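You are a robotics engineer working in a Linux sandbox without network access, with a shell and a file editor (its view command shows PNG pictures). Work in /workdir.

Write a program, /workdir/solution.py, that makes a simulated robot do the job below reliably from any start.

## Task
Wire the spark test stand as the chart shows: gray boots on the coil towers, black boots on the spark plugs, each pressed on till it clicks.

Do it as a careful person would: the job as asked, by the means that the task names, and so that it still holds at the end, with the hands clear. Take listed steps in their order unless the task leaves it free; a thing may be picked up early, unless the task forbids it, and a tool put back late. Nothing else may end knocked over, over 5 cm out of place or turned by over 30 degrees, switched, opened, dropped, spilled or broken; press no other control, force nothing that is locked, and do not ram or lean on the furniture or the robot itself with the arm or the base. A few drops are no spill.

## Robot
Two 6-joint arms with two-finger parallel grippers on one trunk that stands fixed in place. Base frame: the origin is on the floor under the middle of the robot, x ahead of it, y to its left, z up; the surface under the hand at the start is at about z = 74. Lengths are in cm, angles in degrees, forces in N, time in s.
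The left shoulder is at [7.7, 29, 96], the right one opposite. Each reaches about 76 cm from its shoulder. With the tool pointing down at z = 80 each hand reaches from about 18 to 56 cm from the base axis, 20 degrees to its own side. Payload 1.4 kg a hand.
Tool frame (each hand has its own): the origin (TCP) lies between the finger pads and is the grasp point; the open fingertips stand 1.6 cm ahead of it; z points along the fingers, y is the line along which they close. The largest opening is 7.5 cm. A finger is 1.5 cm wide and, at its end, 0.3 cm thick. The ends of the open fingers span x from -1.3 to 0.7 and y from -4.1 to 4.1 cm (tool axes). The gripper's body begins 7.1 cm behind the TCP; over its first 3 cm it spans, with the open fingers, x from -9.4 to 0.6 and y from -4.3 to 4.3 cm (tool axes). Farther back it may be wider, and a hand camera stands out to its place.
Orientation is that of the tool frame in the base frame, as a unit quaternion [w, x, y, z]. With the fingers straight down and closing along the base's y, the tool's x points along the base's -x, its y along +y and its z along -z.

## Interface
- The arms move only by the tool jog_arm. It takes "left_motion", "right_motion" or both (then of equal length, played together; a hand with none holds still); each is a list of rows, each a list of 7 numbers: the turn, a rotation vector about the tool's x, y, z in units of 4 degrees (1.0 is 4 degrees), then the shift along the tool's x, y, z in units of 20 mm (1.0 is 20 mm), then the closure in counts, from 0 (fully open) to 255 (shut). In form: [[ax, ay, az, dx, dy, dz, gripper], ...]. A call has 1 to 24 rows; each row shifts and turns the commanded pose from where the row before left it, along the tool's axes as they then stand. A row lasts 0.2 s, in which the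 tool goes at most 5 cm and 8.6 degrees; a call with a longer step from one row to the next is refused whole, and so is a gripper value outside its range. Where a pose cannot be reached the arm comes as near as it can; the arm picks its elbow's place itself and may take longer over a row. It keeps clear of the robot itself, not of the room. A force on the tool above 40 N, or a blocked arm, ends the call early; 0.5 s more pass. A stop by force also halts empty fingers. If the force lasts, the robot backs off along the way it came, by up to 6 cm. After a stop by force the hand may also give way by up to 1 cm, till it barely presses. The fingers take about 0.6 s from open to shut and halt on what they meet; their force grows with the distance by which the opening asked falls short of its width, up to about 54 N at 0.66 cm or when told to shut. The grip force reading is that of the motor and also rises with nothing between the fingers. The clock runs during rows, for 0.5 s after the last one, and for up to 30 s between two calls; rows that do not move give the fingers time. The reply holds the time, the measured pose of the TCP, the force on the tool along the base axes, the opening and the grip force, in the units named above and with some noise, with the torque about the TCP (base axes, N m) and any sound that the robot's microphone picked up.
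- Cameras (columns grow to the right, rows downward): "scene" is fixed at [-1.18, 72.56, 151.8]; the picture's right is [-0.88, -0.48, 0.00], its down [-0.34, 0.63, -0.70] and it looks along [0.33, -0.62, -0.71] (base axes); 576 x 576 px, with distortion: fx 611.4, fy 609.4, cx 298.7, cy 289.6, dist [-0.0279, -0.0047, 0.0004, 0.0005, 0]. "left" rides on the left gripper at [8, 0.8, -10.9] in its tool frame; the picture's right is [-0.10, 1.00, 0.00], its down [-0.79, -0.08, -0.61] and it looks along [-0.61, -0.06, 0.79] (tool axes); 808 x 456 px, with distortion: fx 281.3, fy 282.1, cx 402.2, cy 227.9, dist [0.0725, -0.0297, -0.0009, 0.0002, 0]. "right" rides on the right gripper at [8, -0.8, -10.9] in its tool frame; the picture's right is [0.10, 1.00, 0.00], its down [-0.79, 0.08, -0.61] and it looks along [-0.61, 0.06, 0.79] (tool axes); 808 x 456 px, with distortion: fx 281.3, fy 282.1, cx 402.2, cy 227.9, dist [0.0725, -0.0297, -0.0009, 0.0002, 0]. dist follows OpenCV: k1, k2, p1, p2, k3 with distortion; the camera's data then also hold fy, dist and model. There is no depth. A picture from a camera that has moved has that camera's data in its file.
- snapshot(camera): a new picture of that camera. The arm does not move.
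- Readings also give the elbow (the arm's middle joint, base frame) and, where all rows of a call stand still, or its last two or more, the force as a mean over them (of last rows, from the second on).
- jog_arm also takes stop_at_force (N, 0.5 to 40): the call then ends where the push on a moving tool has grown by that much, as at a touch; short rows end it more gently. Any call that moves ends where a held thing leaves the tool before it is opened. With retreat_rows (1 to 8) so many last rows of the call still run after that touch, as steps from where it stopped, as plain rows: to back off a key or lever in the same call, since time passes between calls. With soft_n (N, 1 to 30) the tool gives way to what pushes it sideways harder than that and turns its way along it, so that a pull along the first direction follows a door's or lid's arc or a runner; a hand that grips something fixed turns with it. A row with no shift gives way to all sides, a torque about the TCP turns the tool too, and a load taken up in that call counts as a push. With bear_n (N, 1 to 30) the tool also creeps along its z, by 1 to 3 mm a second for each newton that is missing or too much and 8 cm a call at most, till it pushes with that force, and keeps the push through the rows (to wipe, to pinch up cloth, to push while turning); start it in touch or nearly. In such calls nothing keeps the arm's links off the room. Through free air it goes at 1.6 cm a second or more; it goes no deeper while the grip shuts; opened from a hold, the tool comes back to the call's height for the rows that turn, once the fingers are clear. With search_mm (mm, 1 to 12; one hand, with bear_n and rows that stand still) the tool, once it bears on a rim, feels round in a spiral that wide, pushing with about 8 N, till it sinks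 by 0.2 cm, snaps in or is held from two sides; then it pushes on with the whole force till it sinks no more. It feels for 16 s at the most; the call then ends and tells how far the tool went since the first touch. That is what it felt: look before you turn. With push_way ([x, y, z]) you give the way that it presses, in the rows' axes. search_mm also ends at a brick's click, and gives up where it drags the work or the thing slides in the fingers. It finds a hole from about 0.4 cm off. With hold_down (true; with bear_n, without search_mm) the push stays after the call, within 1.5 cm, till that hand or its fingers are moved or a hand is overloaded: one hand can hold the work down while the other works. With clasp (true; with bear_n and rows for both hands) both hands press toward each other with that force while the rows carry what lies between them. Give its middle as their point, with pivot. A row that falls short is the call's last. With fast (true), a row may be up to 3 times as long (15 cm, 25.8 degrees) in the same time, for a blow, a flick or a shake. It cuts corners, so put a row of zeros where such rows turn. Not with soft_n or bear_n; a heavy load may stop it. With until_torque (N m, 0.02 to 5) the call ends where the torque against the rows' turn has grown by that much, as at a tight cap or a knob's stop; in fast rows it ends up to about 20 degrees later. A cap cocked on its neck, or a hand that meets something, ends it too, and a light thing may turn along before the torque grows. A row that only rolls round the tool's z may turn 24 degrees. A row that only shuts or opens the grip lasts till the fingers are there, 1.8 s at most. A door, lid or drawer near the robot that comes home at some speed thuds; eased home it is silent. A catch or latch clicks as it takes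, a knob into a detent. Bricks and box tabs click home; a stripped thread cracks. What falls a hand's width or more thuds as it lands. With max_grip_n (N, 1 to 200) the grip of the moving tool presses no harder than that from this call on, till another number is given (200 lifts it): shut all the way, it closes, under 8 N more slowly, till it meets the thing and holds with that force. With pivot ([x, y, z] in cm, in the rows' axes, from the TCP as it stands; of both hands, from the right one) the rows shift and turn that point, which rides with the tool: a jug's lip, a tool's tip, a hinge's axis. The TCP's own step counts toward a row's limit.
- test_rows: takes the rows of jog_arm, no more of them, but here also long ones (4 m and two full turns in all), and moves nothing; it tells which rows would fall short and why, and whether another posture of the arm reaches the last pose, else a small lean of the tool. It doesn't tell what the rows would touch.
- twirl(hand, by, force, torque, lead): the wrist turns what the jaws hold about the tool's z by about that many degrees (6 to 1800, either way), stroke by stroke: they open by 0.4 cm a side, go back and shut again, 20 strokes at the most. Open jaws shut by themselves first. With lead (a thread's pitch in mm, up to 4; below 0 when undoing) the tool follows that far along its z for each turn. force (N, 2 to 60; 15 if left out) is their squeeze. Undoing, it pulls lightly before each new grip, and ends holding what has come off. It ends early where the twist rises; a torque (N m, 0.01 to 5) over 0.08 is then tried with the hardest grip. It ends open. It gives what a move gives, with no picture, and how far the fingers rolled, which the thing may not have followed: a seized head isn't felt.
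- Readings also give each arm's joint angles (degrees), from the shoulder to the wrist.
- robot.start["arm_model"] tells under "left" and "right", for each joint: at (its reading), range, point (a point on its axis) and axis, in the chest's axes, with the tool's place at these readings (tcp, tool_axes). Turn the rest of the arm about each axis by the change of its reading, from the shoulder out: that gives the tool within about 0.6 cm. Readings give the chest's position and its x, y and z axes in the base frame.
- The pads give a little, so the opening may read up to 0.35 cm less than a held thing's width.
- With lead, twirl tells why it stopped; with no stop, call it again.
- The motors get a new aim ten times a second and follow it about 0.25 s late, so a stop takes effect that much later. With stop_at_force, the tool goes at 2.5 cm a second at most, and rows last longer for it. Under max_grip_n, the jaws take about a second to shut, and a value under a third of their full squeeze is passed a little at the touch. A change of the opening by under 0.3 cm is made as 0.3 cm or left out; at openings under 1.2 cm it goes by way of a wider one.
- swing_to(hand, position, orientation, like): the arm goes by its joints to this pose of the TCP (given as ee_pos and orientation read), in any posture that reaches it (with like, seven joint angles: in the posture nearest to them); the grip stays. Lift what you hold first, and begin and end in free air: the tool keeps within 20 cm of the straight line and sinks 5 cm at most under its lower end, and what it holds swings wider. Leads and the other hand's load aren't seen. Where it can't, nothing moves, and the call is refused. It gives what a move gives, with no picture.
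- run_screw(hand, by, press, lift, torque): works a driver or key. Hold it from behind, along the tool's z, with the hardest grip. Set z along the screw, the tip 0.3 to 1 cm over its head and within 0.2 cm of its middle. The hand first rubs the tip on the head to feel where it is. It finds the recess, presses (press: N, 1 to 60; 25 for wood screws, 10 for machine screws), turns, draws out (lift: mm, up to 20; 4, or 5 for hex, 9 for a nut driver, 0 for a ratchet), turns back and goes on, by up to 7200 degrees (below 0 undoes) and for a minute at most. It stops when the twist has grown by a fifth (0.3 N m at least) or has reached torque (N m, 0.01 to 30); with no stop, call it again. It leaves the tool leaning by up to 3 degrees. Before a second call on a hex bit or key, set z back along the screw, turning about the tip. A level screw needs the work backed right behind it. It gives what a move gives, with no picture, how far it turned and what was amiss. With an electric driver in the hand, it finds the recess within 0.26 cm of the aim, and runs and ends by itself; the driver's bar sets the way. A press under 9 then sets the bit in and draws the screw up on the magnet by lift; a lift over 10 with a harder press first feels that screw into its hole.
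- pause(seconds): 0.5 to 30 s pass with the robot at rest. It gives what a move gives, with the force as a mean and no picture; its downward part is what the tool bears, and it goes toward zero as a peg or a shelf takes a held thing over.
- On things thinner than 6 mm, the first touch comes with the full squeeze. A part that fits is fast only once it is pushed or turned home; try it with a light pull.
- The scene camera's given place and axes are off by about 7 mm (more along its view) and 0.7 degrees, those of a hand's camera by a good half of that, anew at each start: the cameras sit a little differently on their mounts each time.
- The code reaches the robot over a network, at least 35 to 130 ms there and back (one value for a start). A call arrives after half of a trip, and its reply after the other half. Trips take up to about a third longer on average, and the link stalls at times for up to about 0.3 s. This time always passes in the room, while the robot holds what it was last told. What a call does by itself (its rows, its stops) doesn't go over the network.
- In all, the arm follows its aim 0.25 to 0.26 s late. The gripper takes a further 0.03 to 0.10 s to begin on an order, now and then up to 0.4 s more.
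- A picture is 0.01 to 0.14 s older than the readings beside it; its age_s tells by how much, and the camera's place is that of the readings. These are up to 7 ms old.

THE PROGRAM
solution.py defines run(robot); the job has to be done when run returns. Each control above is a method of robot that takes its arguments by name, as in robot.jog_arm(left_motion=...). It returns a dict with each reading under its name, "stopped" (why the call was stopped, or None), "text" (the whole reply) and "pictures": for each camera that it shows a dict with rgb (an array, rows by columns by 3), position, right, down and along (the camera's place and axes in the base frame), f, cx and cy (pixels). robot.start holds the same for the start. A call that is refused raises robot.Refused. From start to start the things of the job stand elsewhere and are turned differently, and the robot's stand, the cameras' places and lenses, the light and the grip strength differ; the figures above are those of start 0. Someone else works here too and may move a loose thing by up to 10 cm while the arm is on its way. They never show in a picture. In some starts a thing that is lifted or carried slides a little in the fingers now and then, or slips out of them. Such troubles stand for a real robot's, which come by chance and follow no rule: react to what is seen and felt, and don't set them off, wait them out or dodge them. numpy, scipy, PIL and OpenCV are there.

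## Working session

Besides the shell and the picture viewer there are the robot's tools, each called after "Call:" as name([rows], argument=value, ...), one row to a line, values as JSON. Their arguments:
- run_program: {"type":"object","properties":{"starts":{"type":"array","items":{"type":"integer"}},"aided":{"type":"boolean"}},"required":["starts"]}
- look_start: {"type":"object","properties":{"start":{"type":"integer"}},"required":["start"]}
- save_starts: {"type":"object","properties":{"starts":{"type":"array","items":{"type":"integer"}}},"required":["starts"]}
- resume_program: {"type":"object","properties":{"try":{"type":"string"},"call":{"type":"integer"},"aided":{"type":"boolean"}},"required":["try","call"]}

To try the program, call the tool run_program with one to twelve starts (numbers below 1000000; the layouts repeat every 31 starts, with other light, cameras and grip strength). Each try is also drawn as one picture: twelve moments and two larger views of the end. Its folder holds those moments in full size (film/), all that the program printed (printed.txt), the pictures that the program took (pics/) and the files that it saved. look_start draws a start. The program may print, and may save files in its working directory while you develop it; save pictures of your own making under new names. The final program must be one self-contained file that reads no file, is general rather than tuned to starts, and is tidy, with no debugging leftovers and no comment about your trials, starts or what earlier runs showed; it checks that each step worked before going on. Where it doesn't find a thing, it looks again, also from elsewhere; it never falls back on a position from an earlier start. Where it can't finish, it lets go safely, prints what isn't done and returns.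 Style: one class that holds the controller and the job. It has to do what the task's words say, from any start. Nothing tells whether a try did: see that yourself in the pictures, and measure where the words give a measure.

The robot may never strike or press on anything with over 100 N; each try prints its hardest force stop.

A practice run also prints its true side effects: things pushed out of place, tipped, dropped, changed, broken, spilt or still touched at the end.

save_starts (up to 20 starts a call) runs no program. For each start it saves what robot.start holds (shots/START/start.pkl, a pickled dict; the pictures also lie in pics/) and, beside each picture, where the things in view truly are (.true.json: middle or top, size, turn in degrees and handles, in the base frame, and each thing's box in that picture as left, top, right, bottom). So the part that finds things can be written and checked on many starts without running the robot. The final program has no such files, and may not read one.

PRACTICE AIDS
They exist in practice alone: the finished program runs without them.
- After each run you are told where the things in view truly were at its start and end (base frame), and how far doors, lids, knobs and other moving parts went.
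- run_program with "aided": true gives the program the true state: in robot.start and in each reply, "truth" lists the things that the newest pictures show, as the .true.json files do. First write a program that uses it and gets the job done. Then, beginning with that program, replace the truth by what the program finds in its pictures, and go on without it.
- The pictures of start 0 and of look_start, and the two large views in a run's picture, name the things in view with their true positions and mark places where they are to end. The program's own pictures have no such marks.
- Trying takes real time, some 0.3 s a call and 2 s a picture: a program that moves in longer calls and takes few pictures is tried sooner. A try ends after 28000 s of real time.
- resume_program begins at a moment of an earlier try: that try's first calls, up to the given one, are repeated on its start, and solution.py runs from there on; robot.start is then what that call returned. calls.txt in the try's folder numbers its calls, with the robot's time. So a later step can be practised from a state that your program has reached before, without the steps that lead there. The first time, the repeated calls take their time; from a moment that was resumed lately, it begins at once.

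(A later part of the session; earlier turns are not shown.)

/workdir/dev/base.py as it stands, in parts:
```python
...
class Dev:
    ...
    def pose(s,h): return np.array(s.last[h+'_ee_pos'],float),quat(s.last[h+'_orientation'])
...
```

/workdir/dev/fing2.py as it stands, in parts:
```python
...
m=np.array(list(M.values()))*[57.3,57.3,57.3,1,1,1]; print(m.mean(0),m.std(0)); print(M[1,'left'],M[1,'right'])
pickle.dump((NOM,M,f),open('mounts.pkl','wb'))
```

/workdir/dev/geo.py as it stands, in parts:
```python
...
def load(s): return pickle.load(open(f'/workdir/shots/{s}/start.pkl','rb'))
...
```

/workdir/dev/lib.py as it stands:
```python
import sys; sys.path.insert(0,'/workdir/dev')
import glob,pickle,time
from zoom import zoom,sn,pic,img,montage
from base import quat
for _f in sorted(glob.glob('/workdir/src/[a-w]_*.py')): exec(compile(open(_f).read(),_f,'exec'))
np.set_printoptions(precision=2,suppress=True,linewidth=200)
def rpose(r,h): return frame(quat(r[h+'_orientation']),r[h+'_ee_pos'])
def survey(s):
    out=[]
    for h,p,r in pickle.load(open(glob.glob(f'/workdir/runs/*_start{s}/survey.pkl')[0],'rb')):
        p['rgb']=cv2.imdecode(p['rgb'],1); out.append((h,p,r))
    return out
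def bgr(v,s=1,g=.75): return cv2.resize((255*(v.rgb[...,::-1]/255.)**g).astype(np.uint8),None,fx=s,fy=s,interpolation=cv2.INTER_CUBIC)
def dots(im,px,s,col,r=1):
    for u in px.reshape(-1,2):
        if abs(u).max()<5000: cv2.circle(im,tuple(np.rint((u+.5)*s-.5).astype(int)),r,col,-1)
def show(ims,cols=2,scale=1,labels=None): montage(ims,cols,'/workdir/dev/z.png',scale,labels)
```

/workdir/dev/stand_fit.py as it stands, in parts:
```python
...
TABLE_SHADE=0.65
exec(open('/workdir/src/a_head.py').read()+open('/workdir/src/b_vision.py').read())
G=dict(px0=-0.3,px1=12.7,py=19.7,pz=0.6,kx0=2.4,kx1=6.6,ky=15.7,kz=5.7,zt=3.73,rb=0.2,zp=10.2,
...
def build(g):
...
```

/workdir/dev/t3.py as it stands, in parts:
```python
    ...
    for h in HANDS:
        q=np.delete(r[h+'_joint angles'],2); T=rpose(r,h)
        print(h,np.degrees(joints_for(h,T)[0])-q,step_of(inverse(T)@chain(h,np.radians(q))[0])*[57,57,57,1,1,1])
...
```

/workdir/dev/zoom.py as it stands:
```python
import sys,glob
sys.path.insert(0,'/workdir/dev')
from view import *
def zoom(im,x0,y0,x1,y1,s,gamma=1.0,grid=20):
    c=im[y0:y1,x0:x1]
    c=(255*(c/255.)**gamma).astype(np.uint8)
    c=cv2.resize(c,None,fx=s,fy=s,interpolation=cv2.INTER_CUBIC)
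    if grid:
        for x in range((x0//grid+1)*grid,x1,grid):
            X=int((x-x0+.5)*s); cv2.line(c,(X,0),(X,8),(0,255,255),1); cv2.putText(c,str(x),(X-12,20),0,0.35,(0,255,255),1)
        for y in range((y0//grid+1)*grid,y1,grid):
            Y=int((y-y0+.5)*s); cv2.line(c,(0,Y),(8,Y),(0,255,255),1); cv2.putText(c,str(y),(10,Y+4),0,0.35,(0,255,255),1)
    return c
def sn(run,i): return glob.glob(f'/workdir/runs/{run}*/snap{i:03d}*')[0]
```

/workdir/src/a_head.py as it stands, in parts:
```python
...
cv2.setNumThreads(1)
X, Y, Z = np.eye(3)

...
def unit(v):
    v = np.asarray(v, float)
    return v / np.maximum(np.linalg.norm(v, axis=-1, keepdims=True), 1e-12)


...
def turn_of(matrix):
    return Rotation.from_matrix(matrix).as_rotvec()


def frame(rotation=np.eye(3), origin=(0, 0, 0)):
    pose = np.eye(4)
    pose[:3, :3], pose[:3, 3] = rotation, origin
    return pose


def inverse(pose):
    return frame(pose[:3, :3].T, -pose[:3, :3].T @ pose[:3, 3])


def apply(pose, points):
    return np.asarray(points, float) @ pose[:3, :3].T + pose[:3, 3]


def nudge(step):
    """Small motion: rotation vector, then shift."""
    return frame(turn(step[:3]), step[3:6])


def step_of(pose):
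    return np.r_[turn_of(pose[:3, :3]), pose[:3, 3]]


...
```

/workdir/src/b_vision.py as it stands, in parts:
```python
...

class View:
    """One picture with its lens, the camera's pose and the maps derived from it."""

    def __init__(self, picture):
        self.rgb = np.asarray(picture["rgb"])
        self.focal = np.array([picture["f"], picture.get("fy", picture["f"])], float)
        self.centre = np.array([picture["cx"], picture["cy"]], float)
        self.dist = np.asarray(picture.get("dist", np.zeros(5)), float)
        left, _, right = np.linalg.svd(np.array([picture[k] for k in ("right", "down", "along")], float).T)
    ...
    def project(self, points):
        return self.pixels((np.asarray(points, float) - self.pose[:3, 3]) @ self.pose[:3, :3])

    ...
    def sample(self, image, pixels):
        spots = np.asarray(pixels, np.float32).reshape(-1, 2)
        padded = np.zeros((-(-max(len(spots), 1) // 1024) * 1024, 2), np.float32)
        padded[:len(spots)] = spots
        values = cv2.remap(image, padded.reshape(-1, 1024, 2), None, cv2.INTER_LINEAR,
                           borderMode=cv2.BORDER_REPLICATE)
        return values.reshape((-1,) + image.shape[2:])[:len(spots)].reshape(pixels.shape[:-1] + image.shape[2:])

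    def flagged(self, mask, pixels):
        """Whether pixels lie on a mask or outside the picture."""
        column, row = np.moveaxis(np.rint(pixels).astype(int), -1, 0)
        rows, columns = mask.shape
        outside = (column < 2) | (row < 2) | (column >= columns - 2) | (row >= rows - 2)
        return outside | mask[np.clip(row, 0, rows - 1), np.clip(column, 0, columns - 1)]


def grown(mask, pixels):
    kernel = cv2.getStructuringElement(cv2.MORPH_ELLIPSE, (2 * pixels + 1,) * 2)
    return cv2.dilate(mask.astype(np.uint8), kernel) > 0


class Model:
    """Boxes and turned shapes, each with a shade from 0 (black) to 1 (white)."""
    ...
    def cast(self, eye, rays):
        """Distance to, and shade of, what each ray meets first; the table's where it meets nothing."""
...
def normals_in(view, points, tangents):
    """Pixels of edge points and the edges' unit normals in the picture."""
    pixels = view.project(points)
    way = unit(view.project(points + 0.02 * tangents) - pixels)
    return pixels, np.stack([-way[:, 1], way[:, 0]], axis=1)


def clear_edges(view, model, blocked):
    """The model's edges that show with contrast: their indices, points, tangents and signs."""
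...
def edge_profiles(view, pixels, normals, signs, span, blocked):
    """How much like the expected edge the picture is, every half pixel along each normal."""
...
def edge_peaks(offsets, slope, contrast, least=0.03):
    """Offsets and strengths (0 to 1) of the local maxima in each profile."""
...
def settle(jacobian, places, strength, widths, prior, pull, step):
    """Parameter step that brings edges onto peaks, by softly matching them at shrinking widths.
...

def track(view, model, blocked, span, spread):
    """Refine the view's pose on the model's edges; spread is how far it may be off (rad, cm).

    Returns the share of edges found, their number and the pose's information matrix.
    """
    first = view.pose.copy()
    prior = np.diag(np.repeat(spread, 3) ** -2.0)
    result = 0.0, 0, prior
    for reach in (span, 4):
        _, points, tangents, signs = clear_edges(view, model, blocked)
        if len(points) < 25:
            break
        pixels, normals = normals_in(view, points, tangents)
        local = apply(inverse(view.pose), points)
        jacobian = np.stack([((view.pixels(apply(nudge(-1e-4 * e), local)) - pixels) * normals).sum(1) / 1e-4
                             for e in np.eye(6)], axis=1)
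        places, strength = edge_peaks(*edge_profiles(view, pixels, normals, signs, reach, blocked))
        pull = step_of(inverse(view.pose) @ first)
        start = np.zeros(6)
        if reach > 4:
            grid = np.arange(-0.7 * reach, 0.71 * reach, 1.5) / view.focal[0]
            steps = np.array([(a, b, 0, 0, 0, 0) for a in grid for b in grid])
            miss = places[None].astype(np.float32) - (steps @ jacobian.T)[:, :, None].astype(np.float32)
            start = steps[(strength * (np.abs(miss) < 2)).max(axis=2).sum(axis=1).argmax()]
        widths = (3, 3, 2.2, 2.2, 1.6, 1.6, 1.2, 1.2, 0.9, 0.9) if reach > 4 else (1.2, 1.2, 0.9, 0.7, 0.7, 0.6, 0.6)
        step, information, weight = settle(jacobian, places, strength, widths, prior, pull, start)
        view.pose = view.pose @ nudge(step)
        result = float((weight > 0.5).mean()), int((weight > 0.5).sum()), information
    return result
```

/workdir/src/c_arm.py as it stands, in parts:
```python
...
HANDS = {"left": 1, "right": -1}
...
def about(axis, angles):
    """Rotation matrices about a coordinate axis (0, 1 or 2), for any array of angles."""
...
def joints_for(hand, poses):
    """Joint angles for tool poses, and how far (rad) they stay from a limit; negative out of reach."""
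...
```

View /workdir/dev/z.png

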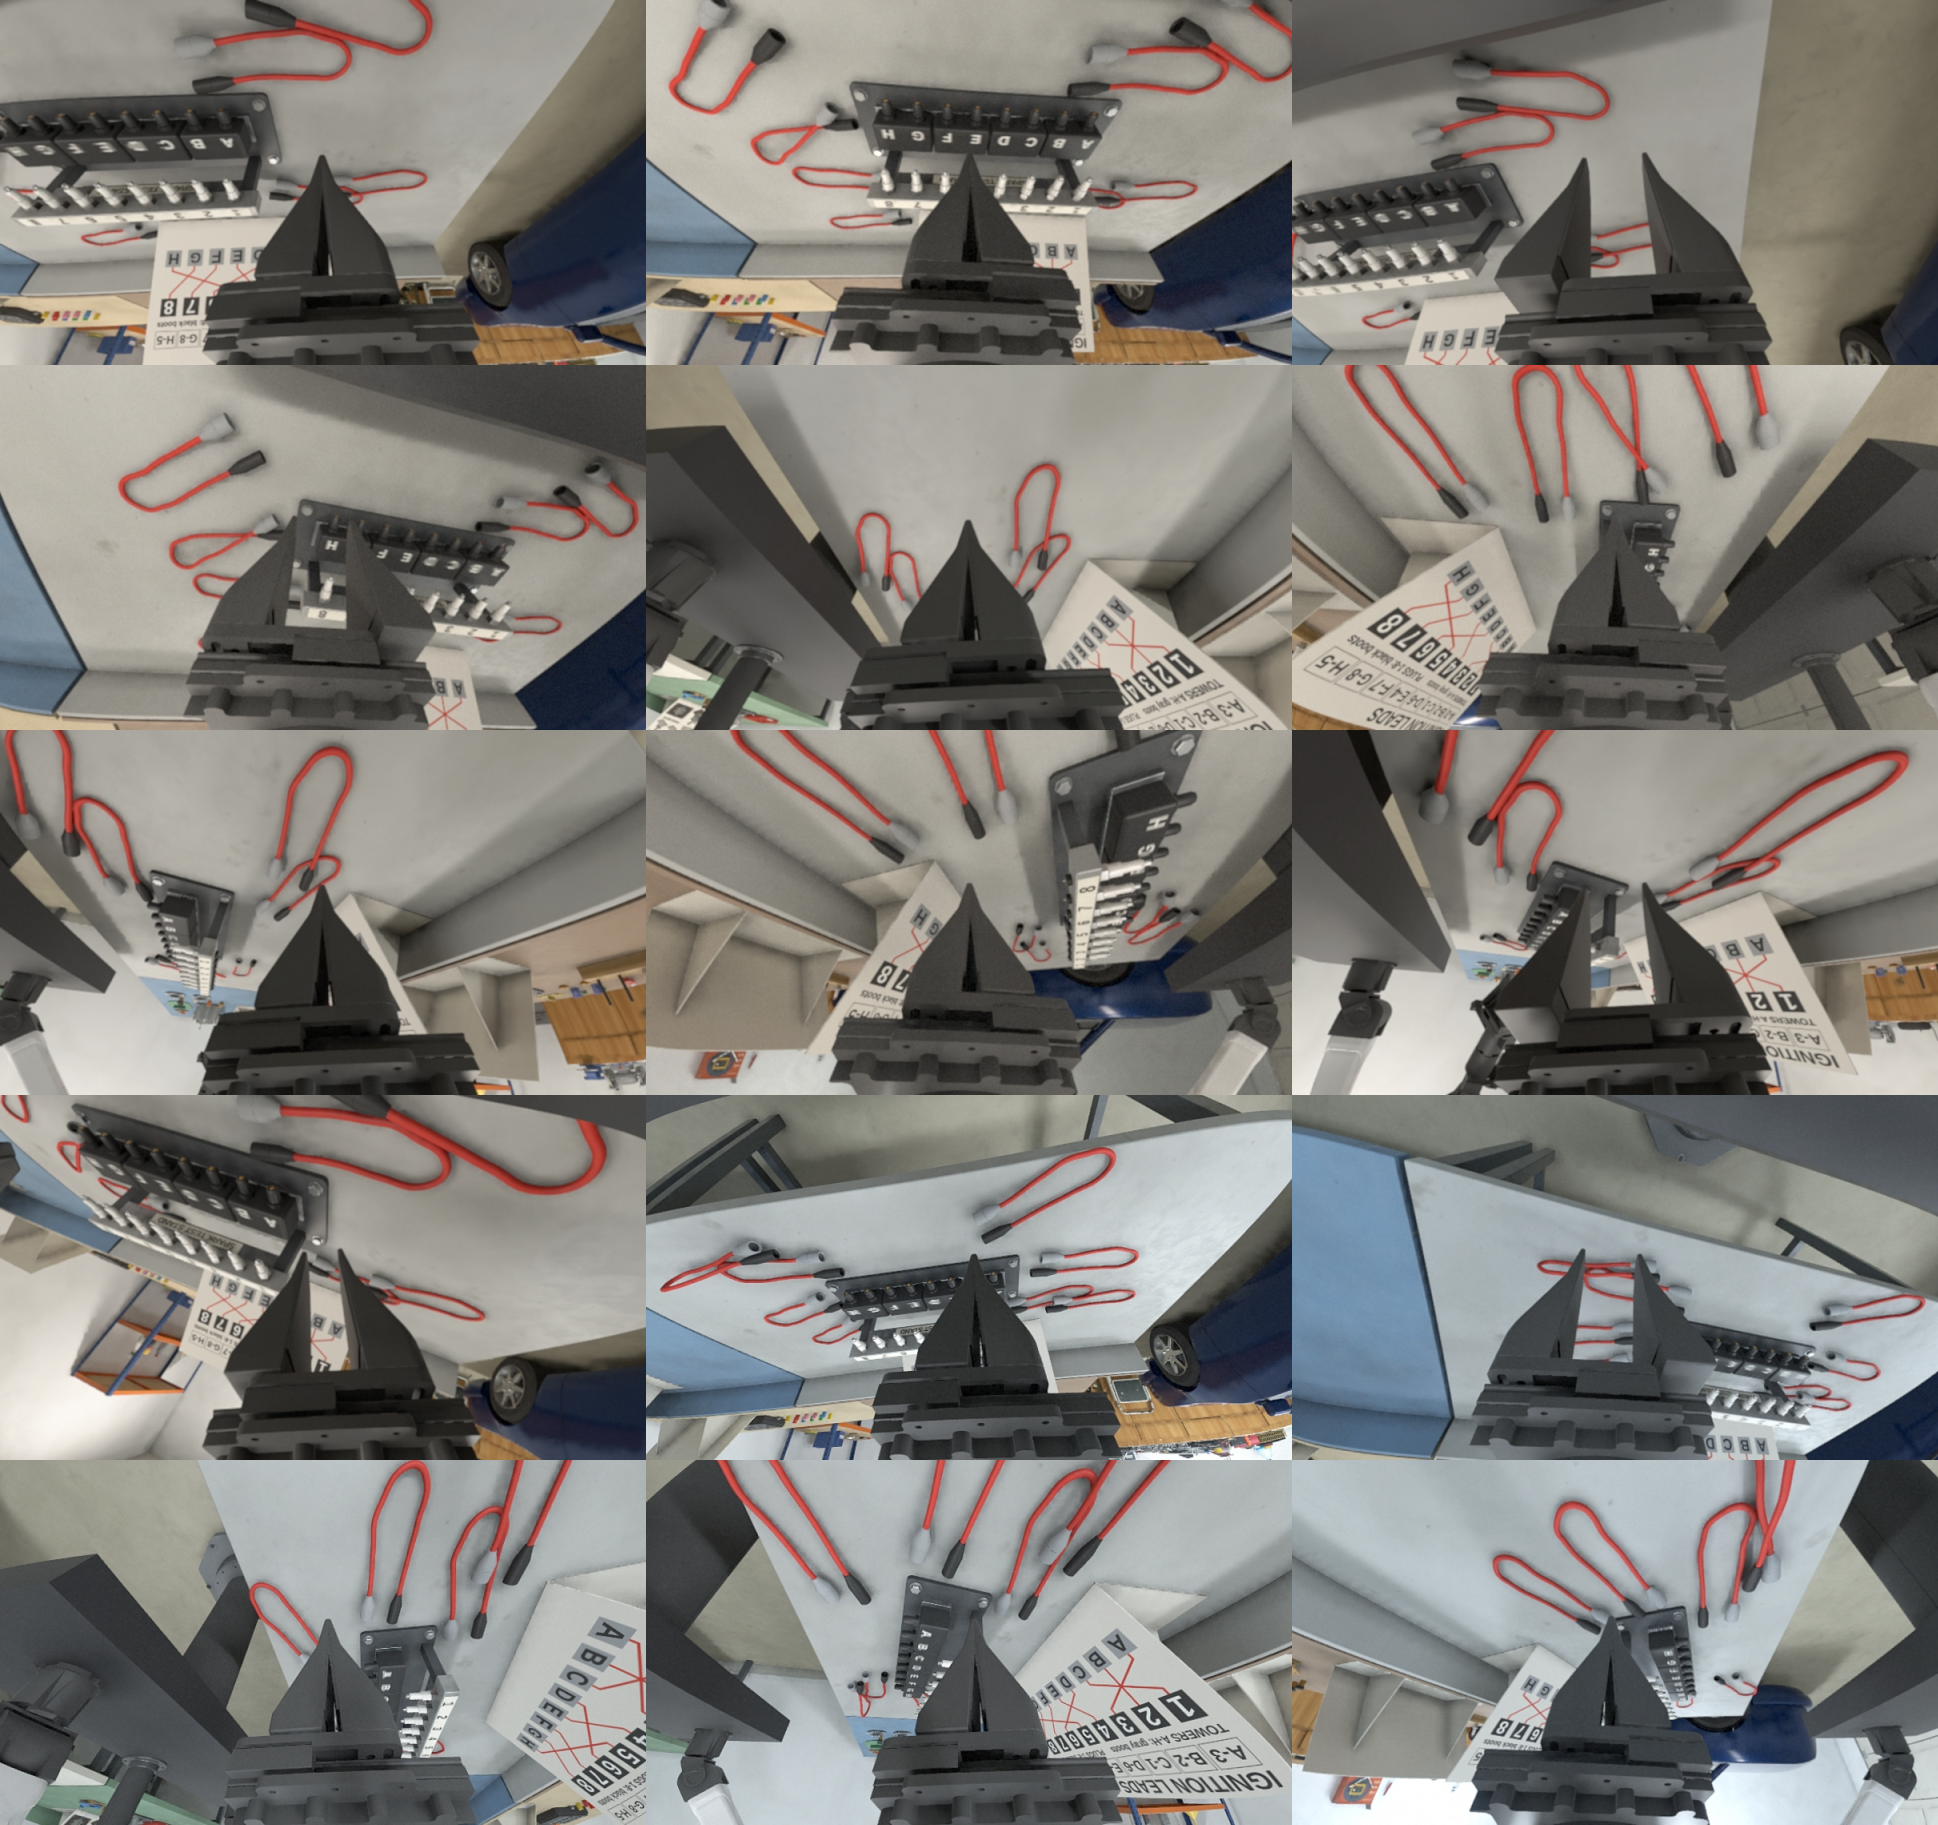

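```bash
cd /workdir; cat > src/d_hand.py <<'E'


# -------------------------------------------------------------------- hand

FINGER_BACK = 0.68
FINGER = np.array([[1.31, -0.87, 0.22], [-1.38, -3.0, 0.75], [-5.3, -7.1, 2.45], [-7.1, -9.4, 2.45]])  # z, x, thickness


def finger_corners(gap, side):
    """Corners of a finger's cross-sections, from the tip to the root."""
    return np.array([[(x, side * (gap / 2 + y), z) for x in (FINGER_BACK, front) for y in (0, thickness)]
                     for z, front, thickness in FINGER])


def hand_mask(view, gap):
    """Where the hand shows in its own camera; the view's pose is in the tool frame."""
    solids = [np.array(list(itertools.product((-9.4, 0.8), (-4.5, 4.5), (-10.0, -6.2))))]
    for side in (1, -1):
        corners = finger_corners(gap, side)
        solids += [corners[:2], corners[1:]]
    mask = np.zeros(view.light.shape, np.uint8)
    for solid in solids:
        outline = cv2.convexHull(np.rint(view.project(solid.reshape(-1, 3))).astype(np.int32))
        cv2.fillConvexPoly(mask, outline, 1)
    return mask > 0


def finger_edges(view, gap):
    """Points on the fingers' outlines, their pixels, normals and the signs of their contrast."""
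    outer = [(FINGER_BACK, 0.22, 1.31), (FINGER_BACK, 0.746, -1.38), (FINGER_BACK, 1.705, -3.67)]
    tip = [(FINGER_BACK, 0, 1.31), (FINGER_BACK, 0.22, 1.31)]
    inner = [(-0.87, 0.106, 1.31), (-2.59, 0.106, -0.7), (-4.17, 0.106, -3.3)]
    lines = [(outer, (14, 22), -Y), (tip, (3,), -Z)] + [(inner, (8, 10), Y)] * (gap > 1)
    points, tangents, inward = [], [], []
    for side, (line, counts, way) in itertools.product((1, -1), lines):
        line = (np.array(line) + [0, gap / 2, 0]) * [1, side, 1]
        for start, end, count in zip(line, line[1:], counts):
            points.append(start + np.linspace(0.15, 0.85, count)[:, None] * (end - start))
            tangents.append(np.tile(unit(end - start), (count, 1)))
            inward.append(np.tile(way * [1, side, 1], (count, 1)))
    points = np.vstack(points)
    pixels, normals = normals_in(view, points, np.vstack(tangents))
    return points, pixels, normals, -np.sign(((view.project(points + 0.05 * np.vstack(inward)) - pixels) * normals).sum(1))


def find_mount(shots, nominal):
    """The camera's true place on the tool, from the fingers' outlines in (view, gap) pairs."""
    shifts = np.array(list(itertools.product(*(np.arange(-r, r + 0.01, r / 11) for r in (1.2, 1.2, 2.2)))))
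    score = 0
    for view, gap in shots:
        view.pose = nominal
        points, _, normals, signs = (part[::3] for part in finger_edges(view, gap))
        level = cv2.GaussianBlur(np.log(view.light + 15), (0, 0), 1.5)
        slope = np.dstack([cv2.Sobel(level, cv2.CV_32F, 1, 0), cv2.Sobel(level, cv2.CV_32F, 0, 1)])
        pixels = view.pixels(apply(inverse(nominal), points)[None] - shifts[:, None])
        score = score + np.tanh((view.sample(slope, pixels) * normals).sum(2) * signs).sum(1)
    mount = nominal @ frame(origin=shifts[score.argmax()])
    prior = np.diag(np.repeat((0.006, 0.6), 3) ** -2.0)
    for reach in (5, 3):
        parts = []
        for view, gap in shots:
            view.pose = mount
            points, pixels, normals, signs = finger_edges(view, gap)
            profiles = edge_profiles(view, pixels, normals, signs, reach, view.red)
            parts.append((pose_jacobian(view, points, normals), *edge_peaks(*profiles)))
        step, _, weight = settle(*map(np.vstack, zip(*parts)), (2, 2, 1.5, 1, 1, 0.7, 0.7), prior,
                                 step_of(inverse(mount) @ nominal), np.zeros(6))
        mount = mount @ nudge(step)
    return mount, float((weight > 0.5).mean())
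E
python3 - <<'E'
import re
p='/workdir/src/b_vision.py'; s=open(p).read()
s=s.replace('''def track(view''','''def pose_jacobian(view, points, normals):
    """How far edge points move along their normals as the camera is nudged."""
    local = apply(inverse(view.pose), points)
    pixels = view.pixels(local)
    return np.stack([((view.pixels(apply(nudge(-1e-4 * e), local)) - pixels) * normals).sum(1) / 1e-4
                     for e in np.eye(6)], axis=1)


def track(view''')
s=s.replace('''        local = apply(inverse(view.pose), points)
        jacobian = np.stack([((view.pixels(apply(nudge(-1e-4 * e), local)) - pixels) * normals).sum(1) / 1e-4
                             for e in np.eye(6)], axis=1)
''','''        jacobian = pose_jacobian(view, points, normals)
''')
s=s.replace('''class View:''','''TABLE_SHADE = 0.65


class View:''',1)
open(p,'w').write(s)
E
cat > src/e_stand.py <<'E'


# ------------------------------------------------------------------- stand

def find_stand(view, model, blocked):
    """The stand's pose on the table that matches the picture's shades best, and their correlation."""
    eye, level = view.pose[:3, 3], cv2.GaussianBlur(np.log(view.light + 15), (0, 0), 1.5)
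    best, match = np.array([39.0, 0.0, 0.0]), 0.0
    for spans, counts in (((15, 20, 0.3), (25, 33, 7)), ((2.5, 2.5, 0.1), (11, 11, 9))):
        local_eye = about(2, -best[2]) @ (eye - [best[0], best[1], TABLE])
        aims = np.array([(x, y, 0) for x in np.arange(-3, 15, 2.0) for y in np.linspace(-23, 23, 17)]
                        + [(x, y, 11.6) for x in (11.3, 12.2) for y in np.linspace(-15, 15, 16)])
        rays = unit(aims - local_eye)
        reach, shade = model.cast(local_eye, rays)
        points = local_eye + rays * np.minimum(reach, -local_eye[2] / rays[:, 2])[:, None]
        trials = best + np.array(list(itertools.product(*(np.linspace(-s, s, n) for s, n in zip(spans, counts)))))
        placed = points @ about(2, -trials[:, 2]) + np.c_[trials[:, :2], np.full(len(trials), TABLE)][:, None]
        pixels = view.project(placed)
        used = ~view.flagged(blocked, pixels)
        seen, known = (used * (values - (used * values).sum(1, keepdims=True) / (used.sum(1, keepdims=True) + 1e-9))
                       for values in (view.sample(level, pixels), np.log(shade)))
        score = (seen * known).sum(1) / np.sqrt((seen ** 2).sum(1) * (known ** 2).sum(1) + 1e-9)
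        score *= np.minimum(used.mean(1) / 0.6, 1)
        best, match = trials[score.argmax()], score.max()
    return frame(about(2, best[2]), [best[0], best[1], TABLE]), match
E
cat > dev/t5.py <<'E'
from lib import *
TABLE=74.
import stand_fit as sf
m=Model(); m0=sf.build(sf.G); m.boxes,m.cones=m0.boxes,m0.cones
items=[]; ims=[]
for s in (0,2,3,5,6,7,9,10):
    S=survey(s)
    for h in HANDS:
        shots=[(View(p),r[h+'_finger_gap'],rpose(r,h),r) for hh,p,r in S if hh==h]
        nom=inverse(shots[0][2])@shots[0][0].read
        t=time.time(); M,q=find_mount([a[:2] for a in shots],nom); M2,q2=find_mount([a[:2] for a in shots[:2]],nom)
        print(s,h,round(q,2),step_of(inverse(nom)@M)*[57,57,57,1,1,1],round(q2,2),step_of(inverse(M)@M2)*[57,57,57,1,1,1],end=' ')
        for k,(v,g,T,r) in enumerate(shots):
            v.pose=M; v.hidden=grown(hand_mask(v,g),3); bl=v.hidden|grown(v.red,2)
            if k==0:
                v.pose=T@M; t=time.time(); St,c=find_stand(v,m,bl); print(St[:2,3],np.degrees(turn_of(St[:3,:3]))[2].round(1),round(c,2),round(time.time()-t,2))
            v.pose=inverse(St)@T@M; res=track(v,m,bl,16,(0.05,1.0))
            if k==0: St=T@M@inverse(v.pose); print('    ',step_of(St)*[57,57,57,1,1,1])
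            else: print('       ',np.round(res[:2],2),step_of(inverse(T)@St@v.pose@inverse(M))*[57,57,57,1,1,1]) if s in (0,3) else None
            if res[0]>.55 and res[1]>60: items.append((s,h,k,v,bl,T,M,r))
            if k in (0,4) and s in (0,9,7) :
                im=bgr(v); im[v.hidden&~(cv2.erode(v.hidden.astype(np.uint8),np.ones((3,3)))>0)]=(0,255,255); dots(im,v.project(clear_edges(v,m,bl)[1]),1,(0,255,0)); ims.append(im)
show(ims,3,.8); print(len(items))
pickle.dump([(s,h,k,v.pose,np.packbits(bl),T,M) for s,h,k,v,bl,T,M,r in items],open('items.pkl','wb'))
E
cd dev; python3 t5.py
```

```text
0 left 0.65 [-0.47  0.07  0.17 -0.35 -0.23 -0.03] 0.64 [ 0.47  0.26  0.08 -0.05  0.05  0.13] Traceback (most recent call last):
  File "/workdir/dev/t5.py", line 16, in <module>
    v.pose=T@M; t=time.time(); St,c=find_stand(v,m,bl); print(St[:2,3],np.degrees(turn_of(St[:3,:3]))[2].round(1),round(c,2),round(time.time()-t,2))
                                    ~~~~~~~~~~^^^^^^^^
  File "/workdir/src/e_stand.py", line 10, in find_stand
    local_eye = about(2, -best[2]) @ (eye - [best[0], best[1], TABLE])
                                                               ^^^^^
NameError: name 'TABLE' is not defined
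```

View /workdir/dev/z.png

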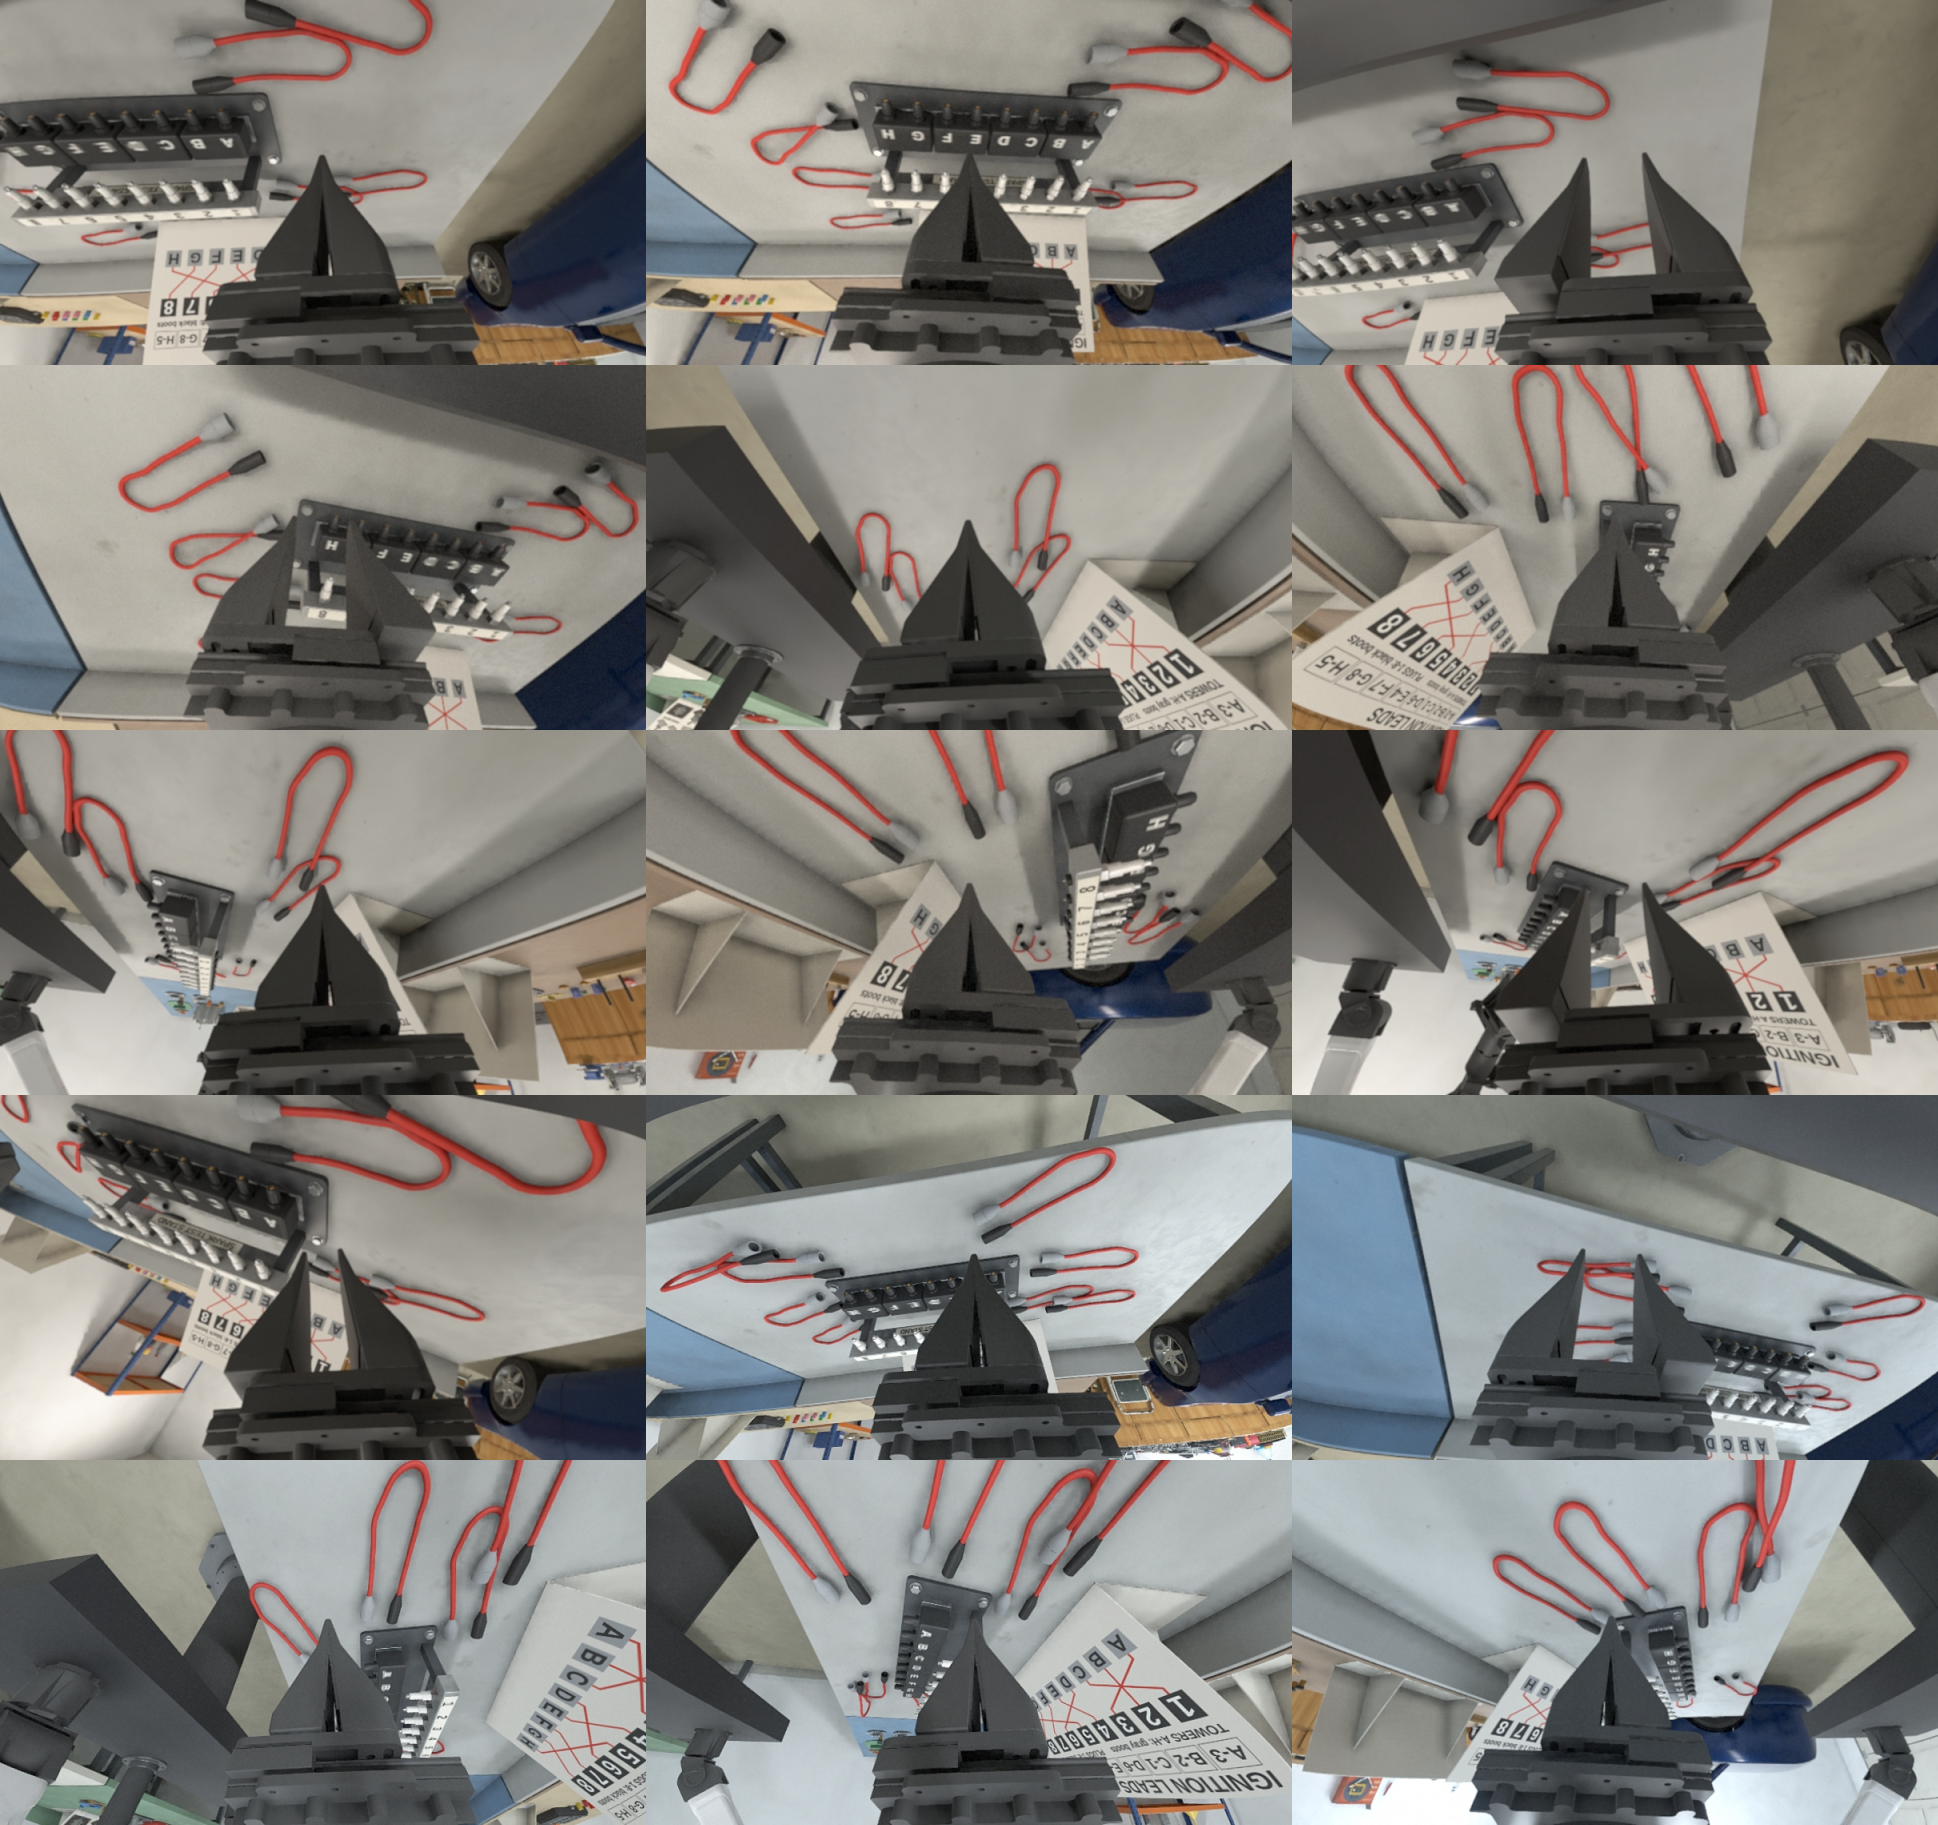

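```bash
cd /workdir; sed -i 's/^X, Y, Z = np.eye(3)/X, Y, Z = np.eye(3)\nTABLE = 74.0/' src/a_head.py; cd dev; python3 t5.py
```

```text
0 left 0.65 [-0.47  0.07  0.17 -0.35 -0.23 -0.03] 0.64 [ 0.47  0.26  0.08 -0.05  0.05  0.13] [35.25 13.25] 0.0 0.84 0.27
     [ 2.94 -0.03  0.9  36.87 15.2  73.17]
        [  0.66 205.  ] [-1.42 -1.75 -0.97 -0.41  0.74 -0.84]
        [ 0.21 20.  ] [ 0.36  1.22 -6.11  0.49  0.19 -0.51]
        [  0.69 316.  ] [-1.7   1.    0.39  1.13  1.68 -0.6 ]
        [  0.32 155.  ] [ 0.44  0.17  0.09 -0.77  1.17 -0.21]
        [  0.68 405.  ] [-0.17 -0.41  1.28 -0.05  0.37 -0.54]
0 right 0.79 [-0.3   0.52  0.16 -0.41 -0.26  0.36] 0.77 [ 0.19 -0.14  0.05  0.03  0.05 -0.08] [39.5 12.5] 0.0 0.74 0.19
     [ 0.23  1.31 -1.14 39.4  12.38 76.18]
        [  0.48 201.  ] [ 2.95 -3.29  0.45  0.89 -0.11 -0.19]
        [0. 0.] [ 0. -0. -0. -0.  0.  0.]
        [ 0.41 68.  ] [-1.85 -1.08  1.75  2.29 -1.93 -2.24]
        [  0.75 249.  ] [-3.61  5.38  2.48 -2.73 -1.91 -0.27]
        [  0.39 188.  ] [ 2.92  0.32 -2.82 -0.03  0.59 -1.76]
2 left 0.69 [ 0.03  0.27 -0.21 -0.1   0.07  0.93] 0.6 [-0.05 -0.13  0.24  0.03 -0.03  0.03] [39.75  6.75] 2.9 0.85 0.25
     [ 0.82  0.2   0.75 41.61  5.3  72.64]
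2 right 0.67 [ 0.39  0.38 -0.07  0.12  0.09  1.36] 0.73 [-0.64 -0.07 -0.16  0.01 -0.09 -0.13] [42.    4.25] -4.3 0.84 0.29
     [ 2.53 -1.12 -2.38 42.3   4.56 74.03]
3 left 0.71 [ 0.1   0.03  0.02 -0.17 -0.1   1.05] 0.78 [-0.33  0.06 -0.06 -0.02 -0.03 -0.15] [ 32.  -14.5] -2.9 0.82 0.38
     [  2.04  -2.78   0.49  32.19 -13.19  74.12]
        [ 0.17 93.  ] [ 0.67  1.1   0.27 -0.1   0.31  1.31]
        [0. 0.] [ 0. -0.  0. -0. -0.  0.]
        [  0.51 173.  ] [ 1.2  -1.56 -5.52  0.3  -1.7   2.28]
        [  0.56 152.  ] [-0.19  0.45 -0.59 -2.24 -0.35 -0.11]
        [  0.55 394.  ] [-2.63  0.54 -0.84  0.04 -1.12  1.17]
3 right 0.65 [-0.1   0.41 -0.01 -0.2   0.06  0.31] 0.59 [ 0.36 -0.25 -0.13  0.05  0.05  0.  ] [ 32.75 -12.5 ] 4.3 0.83 0.19
     [ -1.35  -4.33   1.68  32.96 -11.32  74.  ]
        [ 0.26 85.  ] [-0.24  1.09  0.75  1.25  0.92 -1.53]
        [ 0.69 29.  ] [ 2.33  0.62 -0.73  0.82 -1.4  -0.27]
        [  0.58 280.  ] [ 0.41 -3.02  0.46  1.45 -2.32 -1.68]
        [  0.61 282.  ] [ 0.76 -2.82 -1.17 -0.41 -1.   -0.46]
        [  0.73 448.  ] [-0.88  0.73 -1.75 -0.05 -0.72  0.25]
5 left 0.69 [-0.26 -0.31 -0.16  0.06 -0.46  0.52] 0.68 [ 0.3   0.02 -0.12 -0.01  0.04  0.  ] [36.    1.75] 0.0 0.86 0.3
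     [ 0.06 -0.64  0.59 37.03  2.55 73.12]
5 right 0.64 [-0.55  0.51 -0.09 -0.15  0.04  0.44] 0.64 [ 0.08 -0.08  0.2   0.04  0.03 -0.1 ] [37.25  3.  ] 0.0 0.74 0.23
     [ 3.75 -2.24 -0.05 36.6   1.69 75.21]
6 left 0.75 [-0.43 -0.17  0.02  0.19 -0.48 -0.11] 0.74 [ 0.24 -0.18  0.09  0.04  0.07 -0.09] [ 42.   -10.25] 0.0 0.82 0.27
     [ -0.96  -1.67   2.42  41.07 -10.03  74.98]
6 right 0.68 [ 0.33  0.09 -0.1  -0.06 -0.24  0.17] 0.61 [-0.49  0.02  0.24  0.01 -0.07 -0.17] [41.5 -5. ] -2.9 0.84 0.27
     [ 0.98 -0.4  -2.44 41.99 -6.34 73.49]
7 left 0.72 [ 0.25  0.2   0.29 -0.01  0.09  0.02] 0.66 [-0.21 -0.2  -0.05  0.04 -0.05  0.02] [43.25 -1.5 ] 2.9 0.84 0.33
     [-2.21 -2.66  1.51 42.53 -2.03 74.52]
7 right 0.7 [ 0.03  0.07 -0.35 -0.24 -0.11 -0.35] 0.64 [-0.14 -0.3  -0.07  0.06 -0.03 -0.02] [42.75  0.  ] -2.9 0.8 0.29
     [ 1.39 -3.03 -0.13 42.26 -0.05 74.45]
9 left 0.67 [-0.08 -0.1  -0.04 -0.38 -0.25  0.27] 0.65 [-0.03  0.4   0.09 -0.07 -0.02  0.13] [47.75  2.25] 0.0 0.82 0.34
     [-0.39 -3.29  4.48 47.73  2.86 75.4 ]
9 right 0.69 [-0.25  0.08 -0.54  0.14 -0.13  0.11] 0.7 [-0.02 -0.2  -0.05  0.04 -0.   -0.03] [47.  2.] 1.4 0.82 0.27
     [ 0.96  0.71  1.12 46.82  3.69 74.28]
10 left 0.66 [ 0.13  0.18  0.65 -0.12 -0.14 -0.2 ] 0.61 [-0.24 -0.13 -0.11  0.01 -0.04 -0.06] [38.25  1.25] 0.0 0.79 0.32
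     [-2.43 -4.89 -2.85 37.05  1.09 75.17]
10 right 0.73 [-0.46  0.37 -0.22 -0.31 -0.32  0.33] 0.69 [ 0.1  -0.3  -0.02  0.06  0.03 -0.12] [37.75  4.25] -4.3 0.81 0.29
     [ 2.28 -1.11 -1.99 37.22  4.61 74.45]
65
```

```bash
cd /workdir; cat >> src/e_stand.py <<'E'


def correlation(view, level, blocked, pixels, shades):
    """For each row of pixels, how well the picture's shades there go with the expected ones."""
    used = ~view.flagged(blocked, pixels)
    seen, known = (used * (values - (used * values).sum(1, keepdims=True) / (used.sum(1, keepdims=True) + 1e-9))
                   for values in (view.sample(level, pixels), np.log(shades)))
    return (seen * known).sum(1) / np.sqrt((seen ** 2).sum(1) * (known ** 2).sum(1) + 1e-9), used.mean(1)


def home_in(view, model, blocked, covariance):
    """Bring a view that may be far off near to the stand by its shades; returns their correlation."""
    eye, random = view.pose[:3, 3], np.random.default_rng(0)
    aims = random.uniform([-3, -23, 0], [15, 23, 0], (700, 3))
    aims[:250] = random.uniform([6, -18, 10], [13, 18, 11.6], (250, 3))
    aims = aims[~view.flagged(blocked, view.project(aims))]
    if len(aims) < 60:
        return 0.0
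    rays = unit(aims - eye)
    reach, shades = model.cast(eye, rays)
    reach = np.minimum(reach, -eye[2] / np.minimum(rays[:, 2], -1e-3))
    near = reach < np.linalg.norm(aims - eye, axis=1) + 22
    local, shades = apply(inverse(view.pose), eye + rays * reach[:, None])[near], shades[near]
    level = cv2.GaussianBlur(np.log(view.light + 15), (0, 0), 2)
    stiffness, mean, spread = np.linalg.inv(covariance), np.zeros(6), covariance
    for count in (900, 400, 300, 300):
        steps = random.multivariate_normal(mean, spread, count)
        steps[0] = mean
        moved = (local - steps[:, None, 3:]) @ Rotation.from_rotvec(steps[:, :3]).as_matrix()
        score, share = correlation(view, level, blocked, view.pixels(moved), shades)
        merit = score * np.minimum(share / 0.7, 1) - 0.003 * ((steps @ stiffness) * steps).sum(1)
        best = np.argsort(-merit)[:24]
        mean, spread = steps[best[:8]].mean(axis=0), 1.3 * np.cov(steps[best].T) + 0.005 * covariance
    view.pose = view.pose @ nudge(steps[best[0]])
    return float(score[best[0]])
E
cat > dev/t6.py <<'E'
from lib import *
import stand_fit as sf
m=Model(); m0=sf.build(sf.G); m.boxes,m.cones=m0.boxes,m0.cones
items=[]; ims=[]
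def do(s,h,k,v,g,T,M,St,q):
    v.pose=M; bl=grown(hand_mask(v,g),3)|grown(v.red,2)
    v.pose=inverse(St)@T@M; t=time.time()
    c=home_in(v,m,bl,np.diag(np.repeat((0.045,1.2),3)**2)); t=time.time()-t
    res=track(v,m,bl,8,(0.05,1.0))
    print(f'{k}:{c:.2f} {res[0]:.2f} {res[1]}',end=' | ')
    if res[0]>.5 and res[1]>60: items.append(dict(s=s,h=h,k=k,rgb=v.rgb,pose=v.pose,bl=bl,T=T,M=M,q=q,pic=None))
    return v.pose
for s in (0,2,3,5,6,7,9,10):
    S=survey(s)
    for h in HANDS:
        shots=[(View(p),r[h+'_finger_gap'],rpose(r,h),r) for hh,p,r in S if hh==h]
        nom=inverse(shots[0][2])@shots[0][0].read
        M,q=find_mount([a[:2] for a in shots],nom); print('\n',s,h,end=' ')
        for k,(v,g,T,r) in enumerate(shots):
            if k==0:
                v.pose=M; bl=grown(hand_mask(v,g),3)|grown(v.red,2); v.pose=T@M; St,c=find_stand(v,m,bl)
            P=do(s,h,k,v,g,T,M,St,np.radians(np.delete(r[h+'_joint angles'],2)))
            if k==0: St=T@M@inverse(P)
NOM,MM,_=pickle.load(open('mounts.pkl','rb'))
for run,ids in (('004',[0,1,2,3,4,5,6,8,11,13,14,15,16,17,20]),('005',[0,1,3,6,9,12,15,18,21,4]),('008',[0,5]),('009',[0,1,4,6,7,10]),('010',[0,4,5])):
    print('\n',run,end=' ')
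    for i in ids:
        f=sn(run,i); h='left' if 'left' in f else 'right'; v=View(pic(f)); T=v.read@inverse(NOM[h]); M=NOM[h]@nudge(MM[1,h])
        r=pickle.load(open(f,'rb')).get('read'); g=r[h+'_finger_gap'] if r else (0 if i in (11,20) else 7.5)
        do(1,h,(run,i),v,g,T,M,frame(origin=[40.7,-6,74]),joints_for(h,T)[0])
print(len(items)); pickle.dump(items,open('items.pkl','wb'))
E
cd dev; python3 t6.py
```

```text
 0 left 0:0.82 0.83 443 | 1:0.81 0.81 316 | 2:0.84 0.86 54 | 3:0.82 0.80 343 | 4:0.82 0.80 379 | 5:0.86 0.82 504 | 
 0 right 0:0.77 0.70 407 | 1:0.71 0.60 253 | 2:0.00 0.00 0 | 3:0.60 0.43 86 | 4:0.69 0.31 91 | 5:0.79 0.85 542 | 
 2 left 0:0.86 0.86 372 | 1:0.86 0.80 212 | 2:0.86 0.87 72 | 3:0.76 0.63 176 | 4:0.85 0.78 298 | 5:0.93 0.86 516 | 
 2 right 0:0.83 0.78 377 | 1:0.83 0.74 215 | 2:0.00 0.70 28 | 3:0.72 0.63 109 | 4:0.78 0.75 239 | 5:0.87 0.80 553 | 
 3 left 0:0.77 0.73 436 | 1:0.79 0.75 403 | 2:0.00 0.00 0 | 3:0.72 0.78 287 | 4:0.84 0.75 188 | 5:0.80 0.58 430 | 
 3 right 0:0.77 0.81 406 | 1:0.78 0.73 302 | 2:0.80 0.95 52 | 3:0.77 0.71 347 | 4:0.79 0.70 321 | 5:0.75 0.16 99 | 
 5 left 0:0.83 0.81 428 | 1:0.85 0.84 319 | 2:0.00 0.73 22 | 3:0.80 0.87 289 | 4:0.89 0.90 336 | 5:0.87 0.83 542 | 
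 5 right 0:0.79 0.83 404 | 1:0.75 0.73 250 | 2:0.00 0.00 0 | 3:0.63 0.60 167 | 4:0.75 0.72 219 | 5:0.79 0.63 406 | 
 6 left 0:0.82 0.85 464 | 1:0.88 0.87 348 | 2:0.00 0.97 32 | 3:0.79 0.71 142 | 4:0.87 0.86 277 | 5:0.92 0.88 614 | 
 6 right 0:0.80 0.88 393 | 1:0.85 0.62 139 | 2:0.85 0.83 129 | 3:0.72 0.69 178 | 4:0.82 0.80 315 | 5:0.89 0.87 509 | 
 7 left 0:0.82 0.88 374 | 1:0.89 0.89 249 | 2:0.89 0.84 42 | 3:0.81 0.75 154 | 4:0.87 0.79 249 | 5:0.88 0.90 580 | 
 7 right 0:0.77 0.86 349 | 1:0.78 0.77 216 | 2:0.91 0.84 58 | 3:0.72 0.63 139 | 4:0.80 0.78 269 | 5:0.85 0.84 493 | 
 9 left 0:0.81 0.87 327 | 1:0.80 0.82 134 | 2:0.81 0.87 184 | 3:0.85 0.93 124 | 4:0.85 0.80 310 | 5:0.90 0.88 460 | 
 9 right 0:0.77 0.66 292 | 1:0.80 0.70 172 | 2:0.77 0.68 59 | 3:0.81 0.73 95 | 4:0.76 0.48 187 | 5:0.83 0.81 481 | 
 10 left 0:0.85 0.76 345 | 1:0.82 0.78 284 | 2:0.00 0.00 0 | 3:0.75 0.80 310 | 4:0.86 0.80 300 | 5:0.84 0.69 434 | 
 10 right 0:0.81 0.82 446 | 1:0.80 0.75 280 | 2:0.00 0.00 0 | 3:0.67 0.66 157 | 4:0.79 0.86 249 | 5:0.83 0.85 575 | 
 004 ('004', 0):0.81 0.86 392 | ('004', 1):0.81 0.87 376 | ('004', 2):0.85 0.89 278 | ('004', 3):0.83 0.83 288 | ('004', 4):0.87 0.77 290 | ('004', 5):0.79 0.81 357 | ('004', 6):0.82 0.84 70 | ('004', 8):0.84 0.81 280 | ('004', 11):0.83 0.81 305 | ('004', 13):0.78 0.87 404 | ('004', 14):0.80 0.85 334 | ('004', 15):0.90 0.41 88 | ('004', 16):0.83 0.46 84 | ('004', 17):0.81 0.83 78 | ('004', 20):0.87 0.78 39 | 
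 005 ('005', 0):0.87 0.23 48 | ('005', 1):0.91 0.36 58 | ('005', 3):0.84 0.52 174 | ('005', 6):0.85 0.76 411 | ('005', 9):0.84 0.80 420 | ('005', 12):0.84 0.81 527 | ('005', 15):0.88 0.84 479 | ('005', 18):0.92 0.52 190 | ('005', 21):0.92 0.34 134 | ('005', 4):0.81 0.85 422 | 
 008 ('008', 0):0.92 0.51 196 | ('008', 5):0.88 0.49 294 | 
 009 ('009', 0):0.85 0.38 139 | ('009', 1):0.83 0.22 44 | ('009', 4):0.87 0.32 63 | ('009', 6):0.83 0.73 478 | ('009', 7):0.83 0.49 288 | ('009', 10):0.81 0.56 348 | 
 010 ('010', 0):0.79 0.55 309 | ('010', 4):0.79 0.58 284 | ('010', 5):0.82 0.80 313 | 104
```

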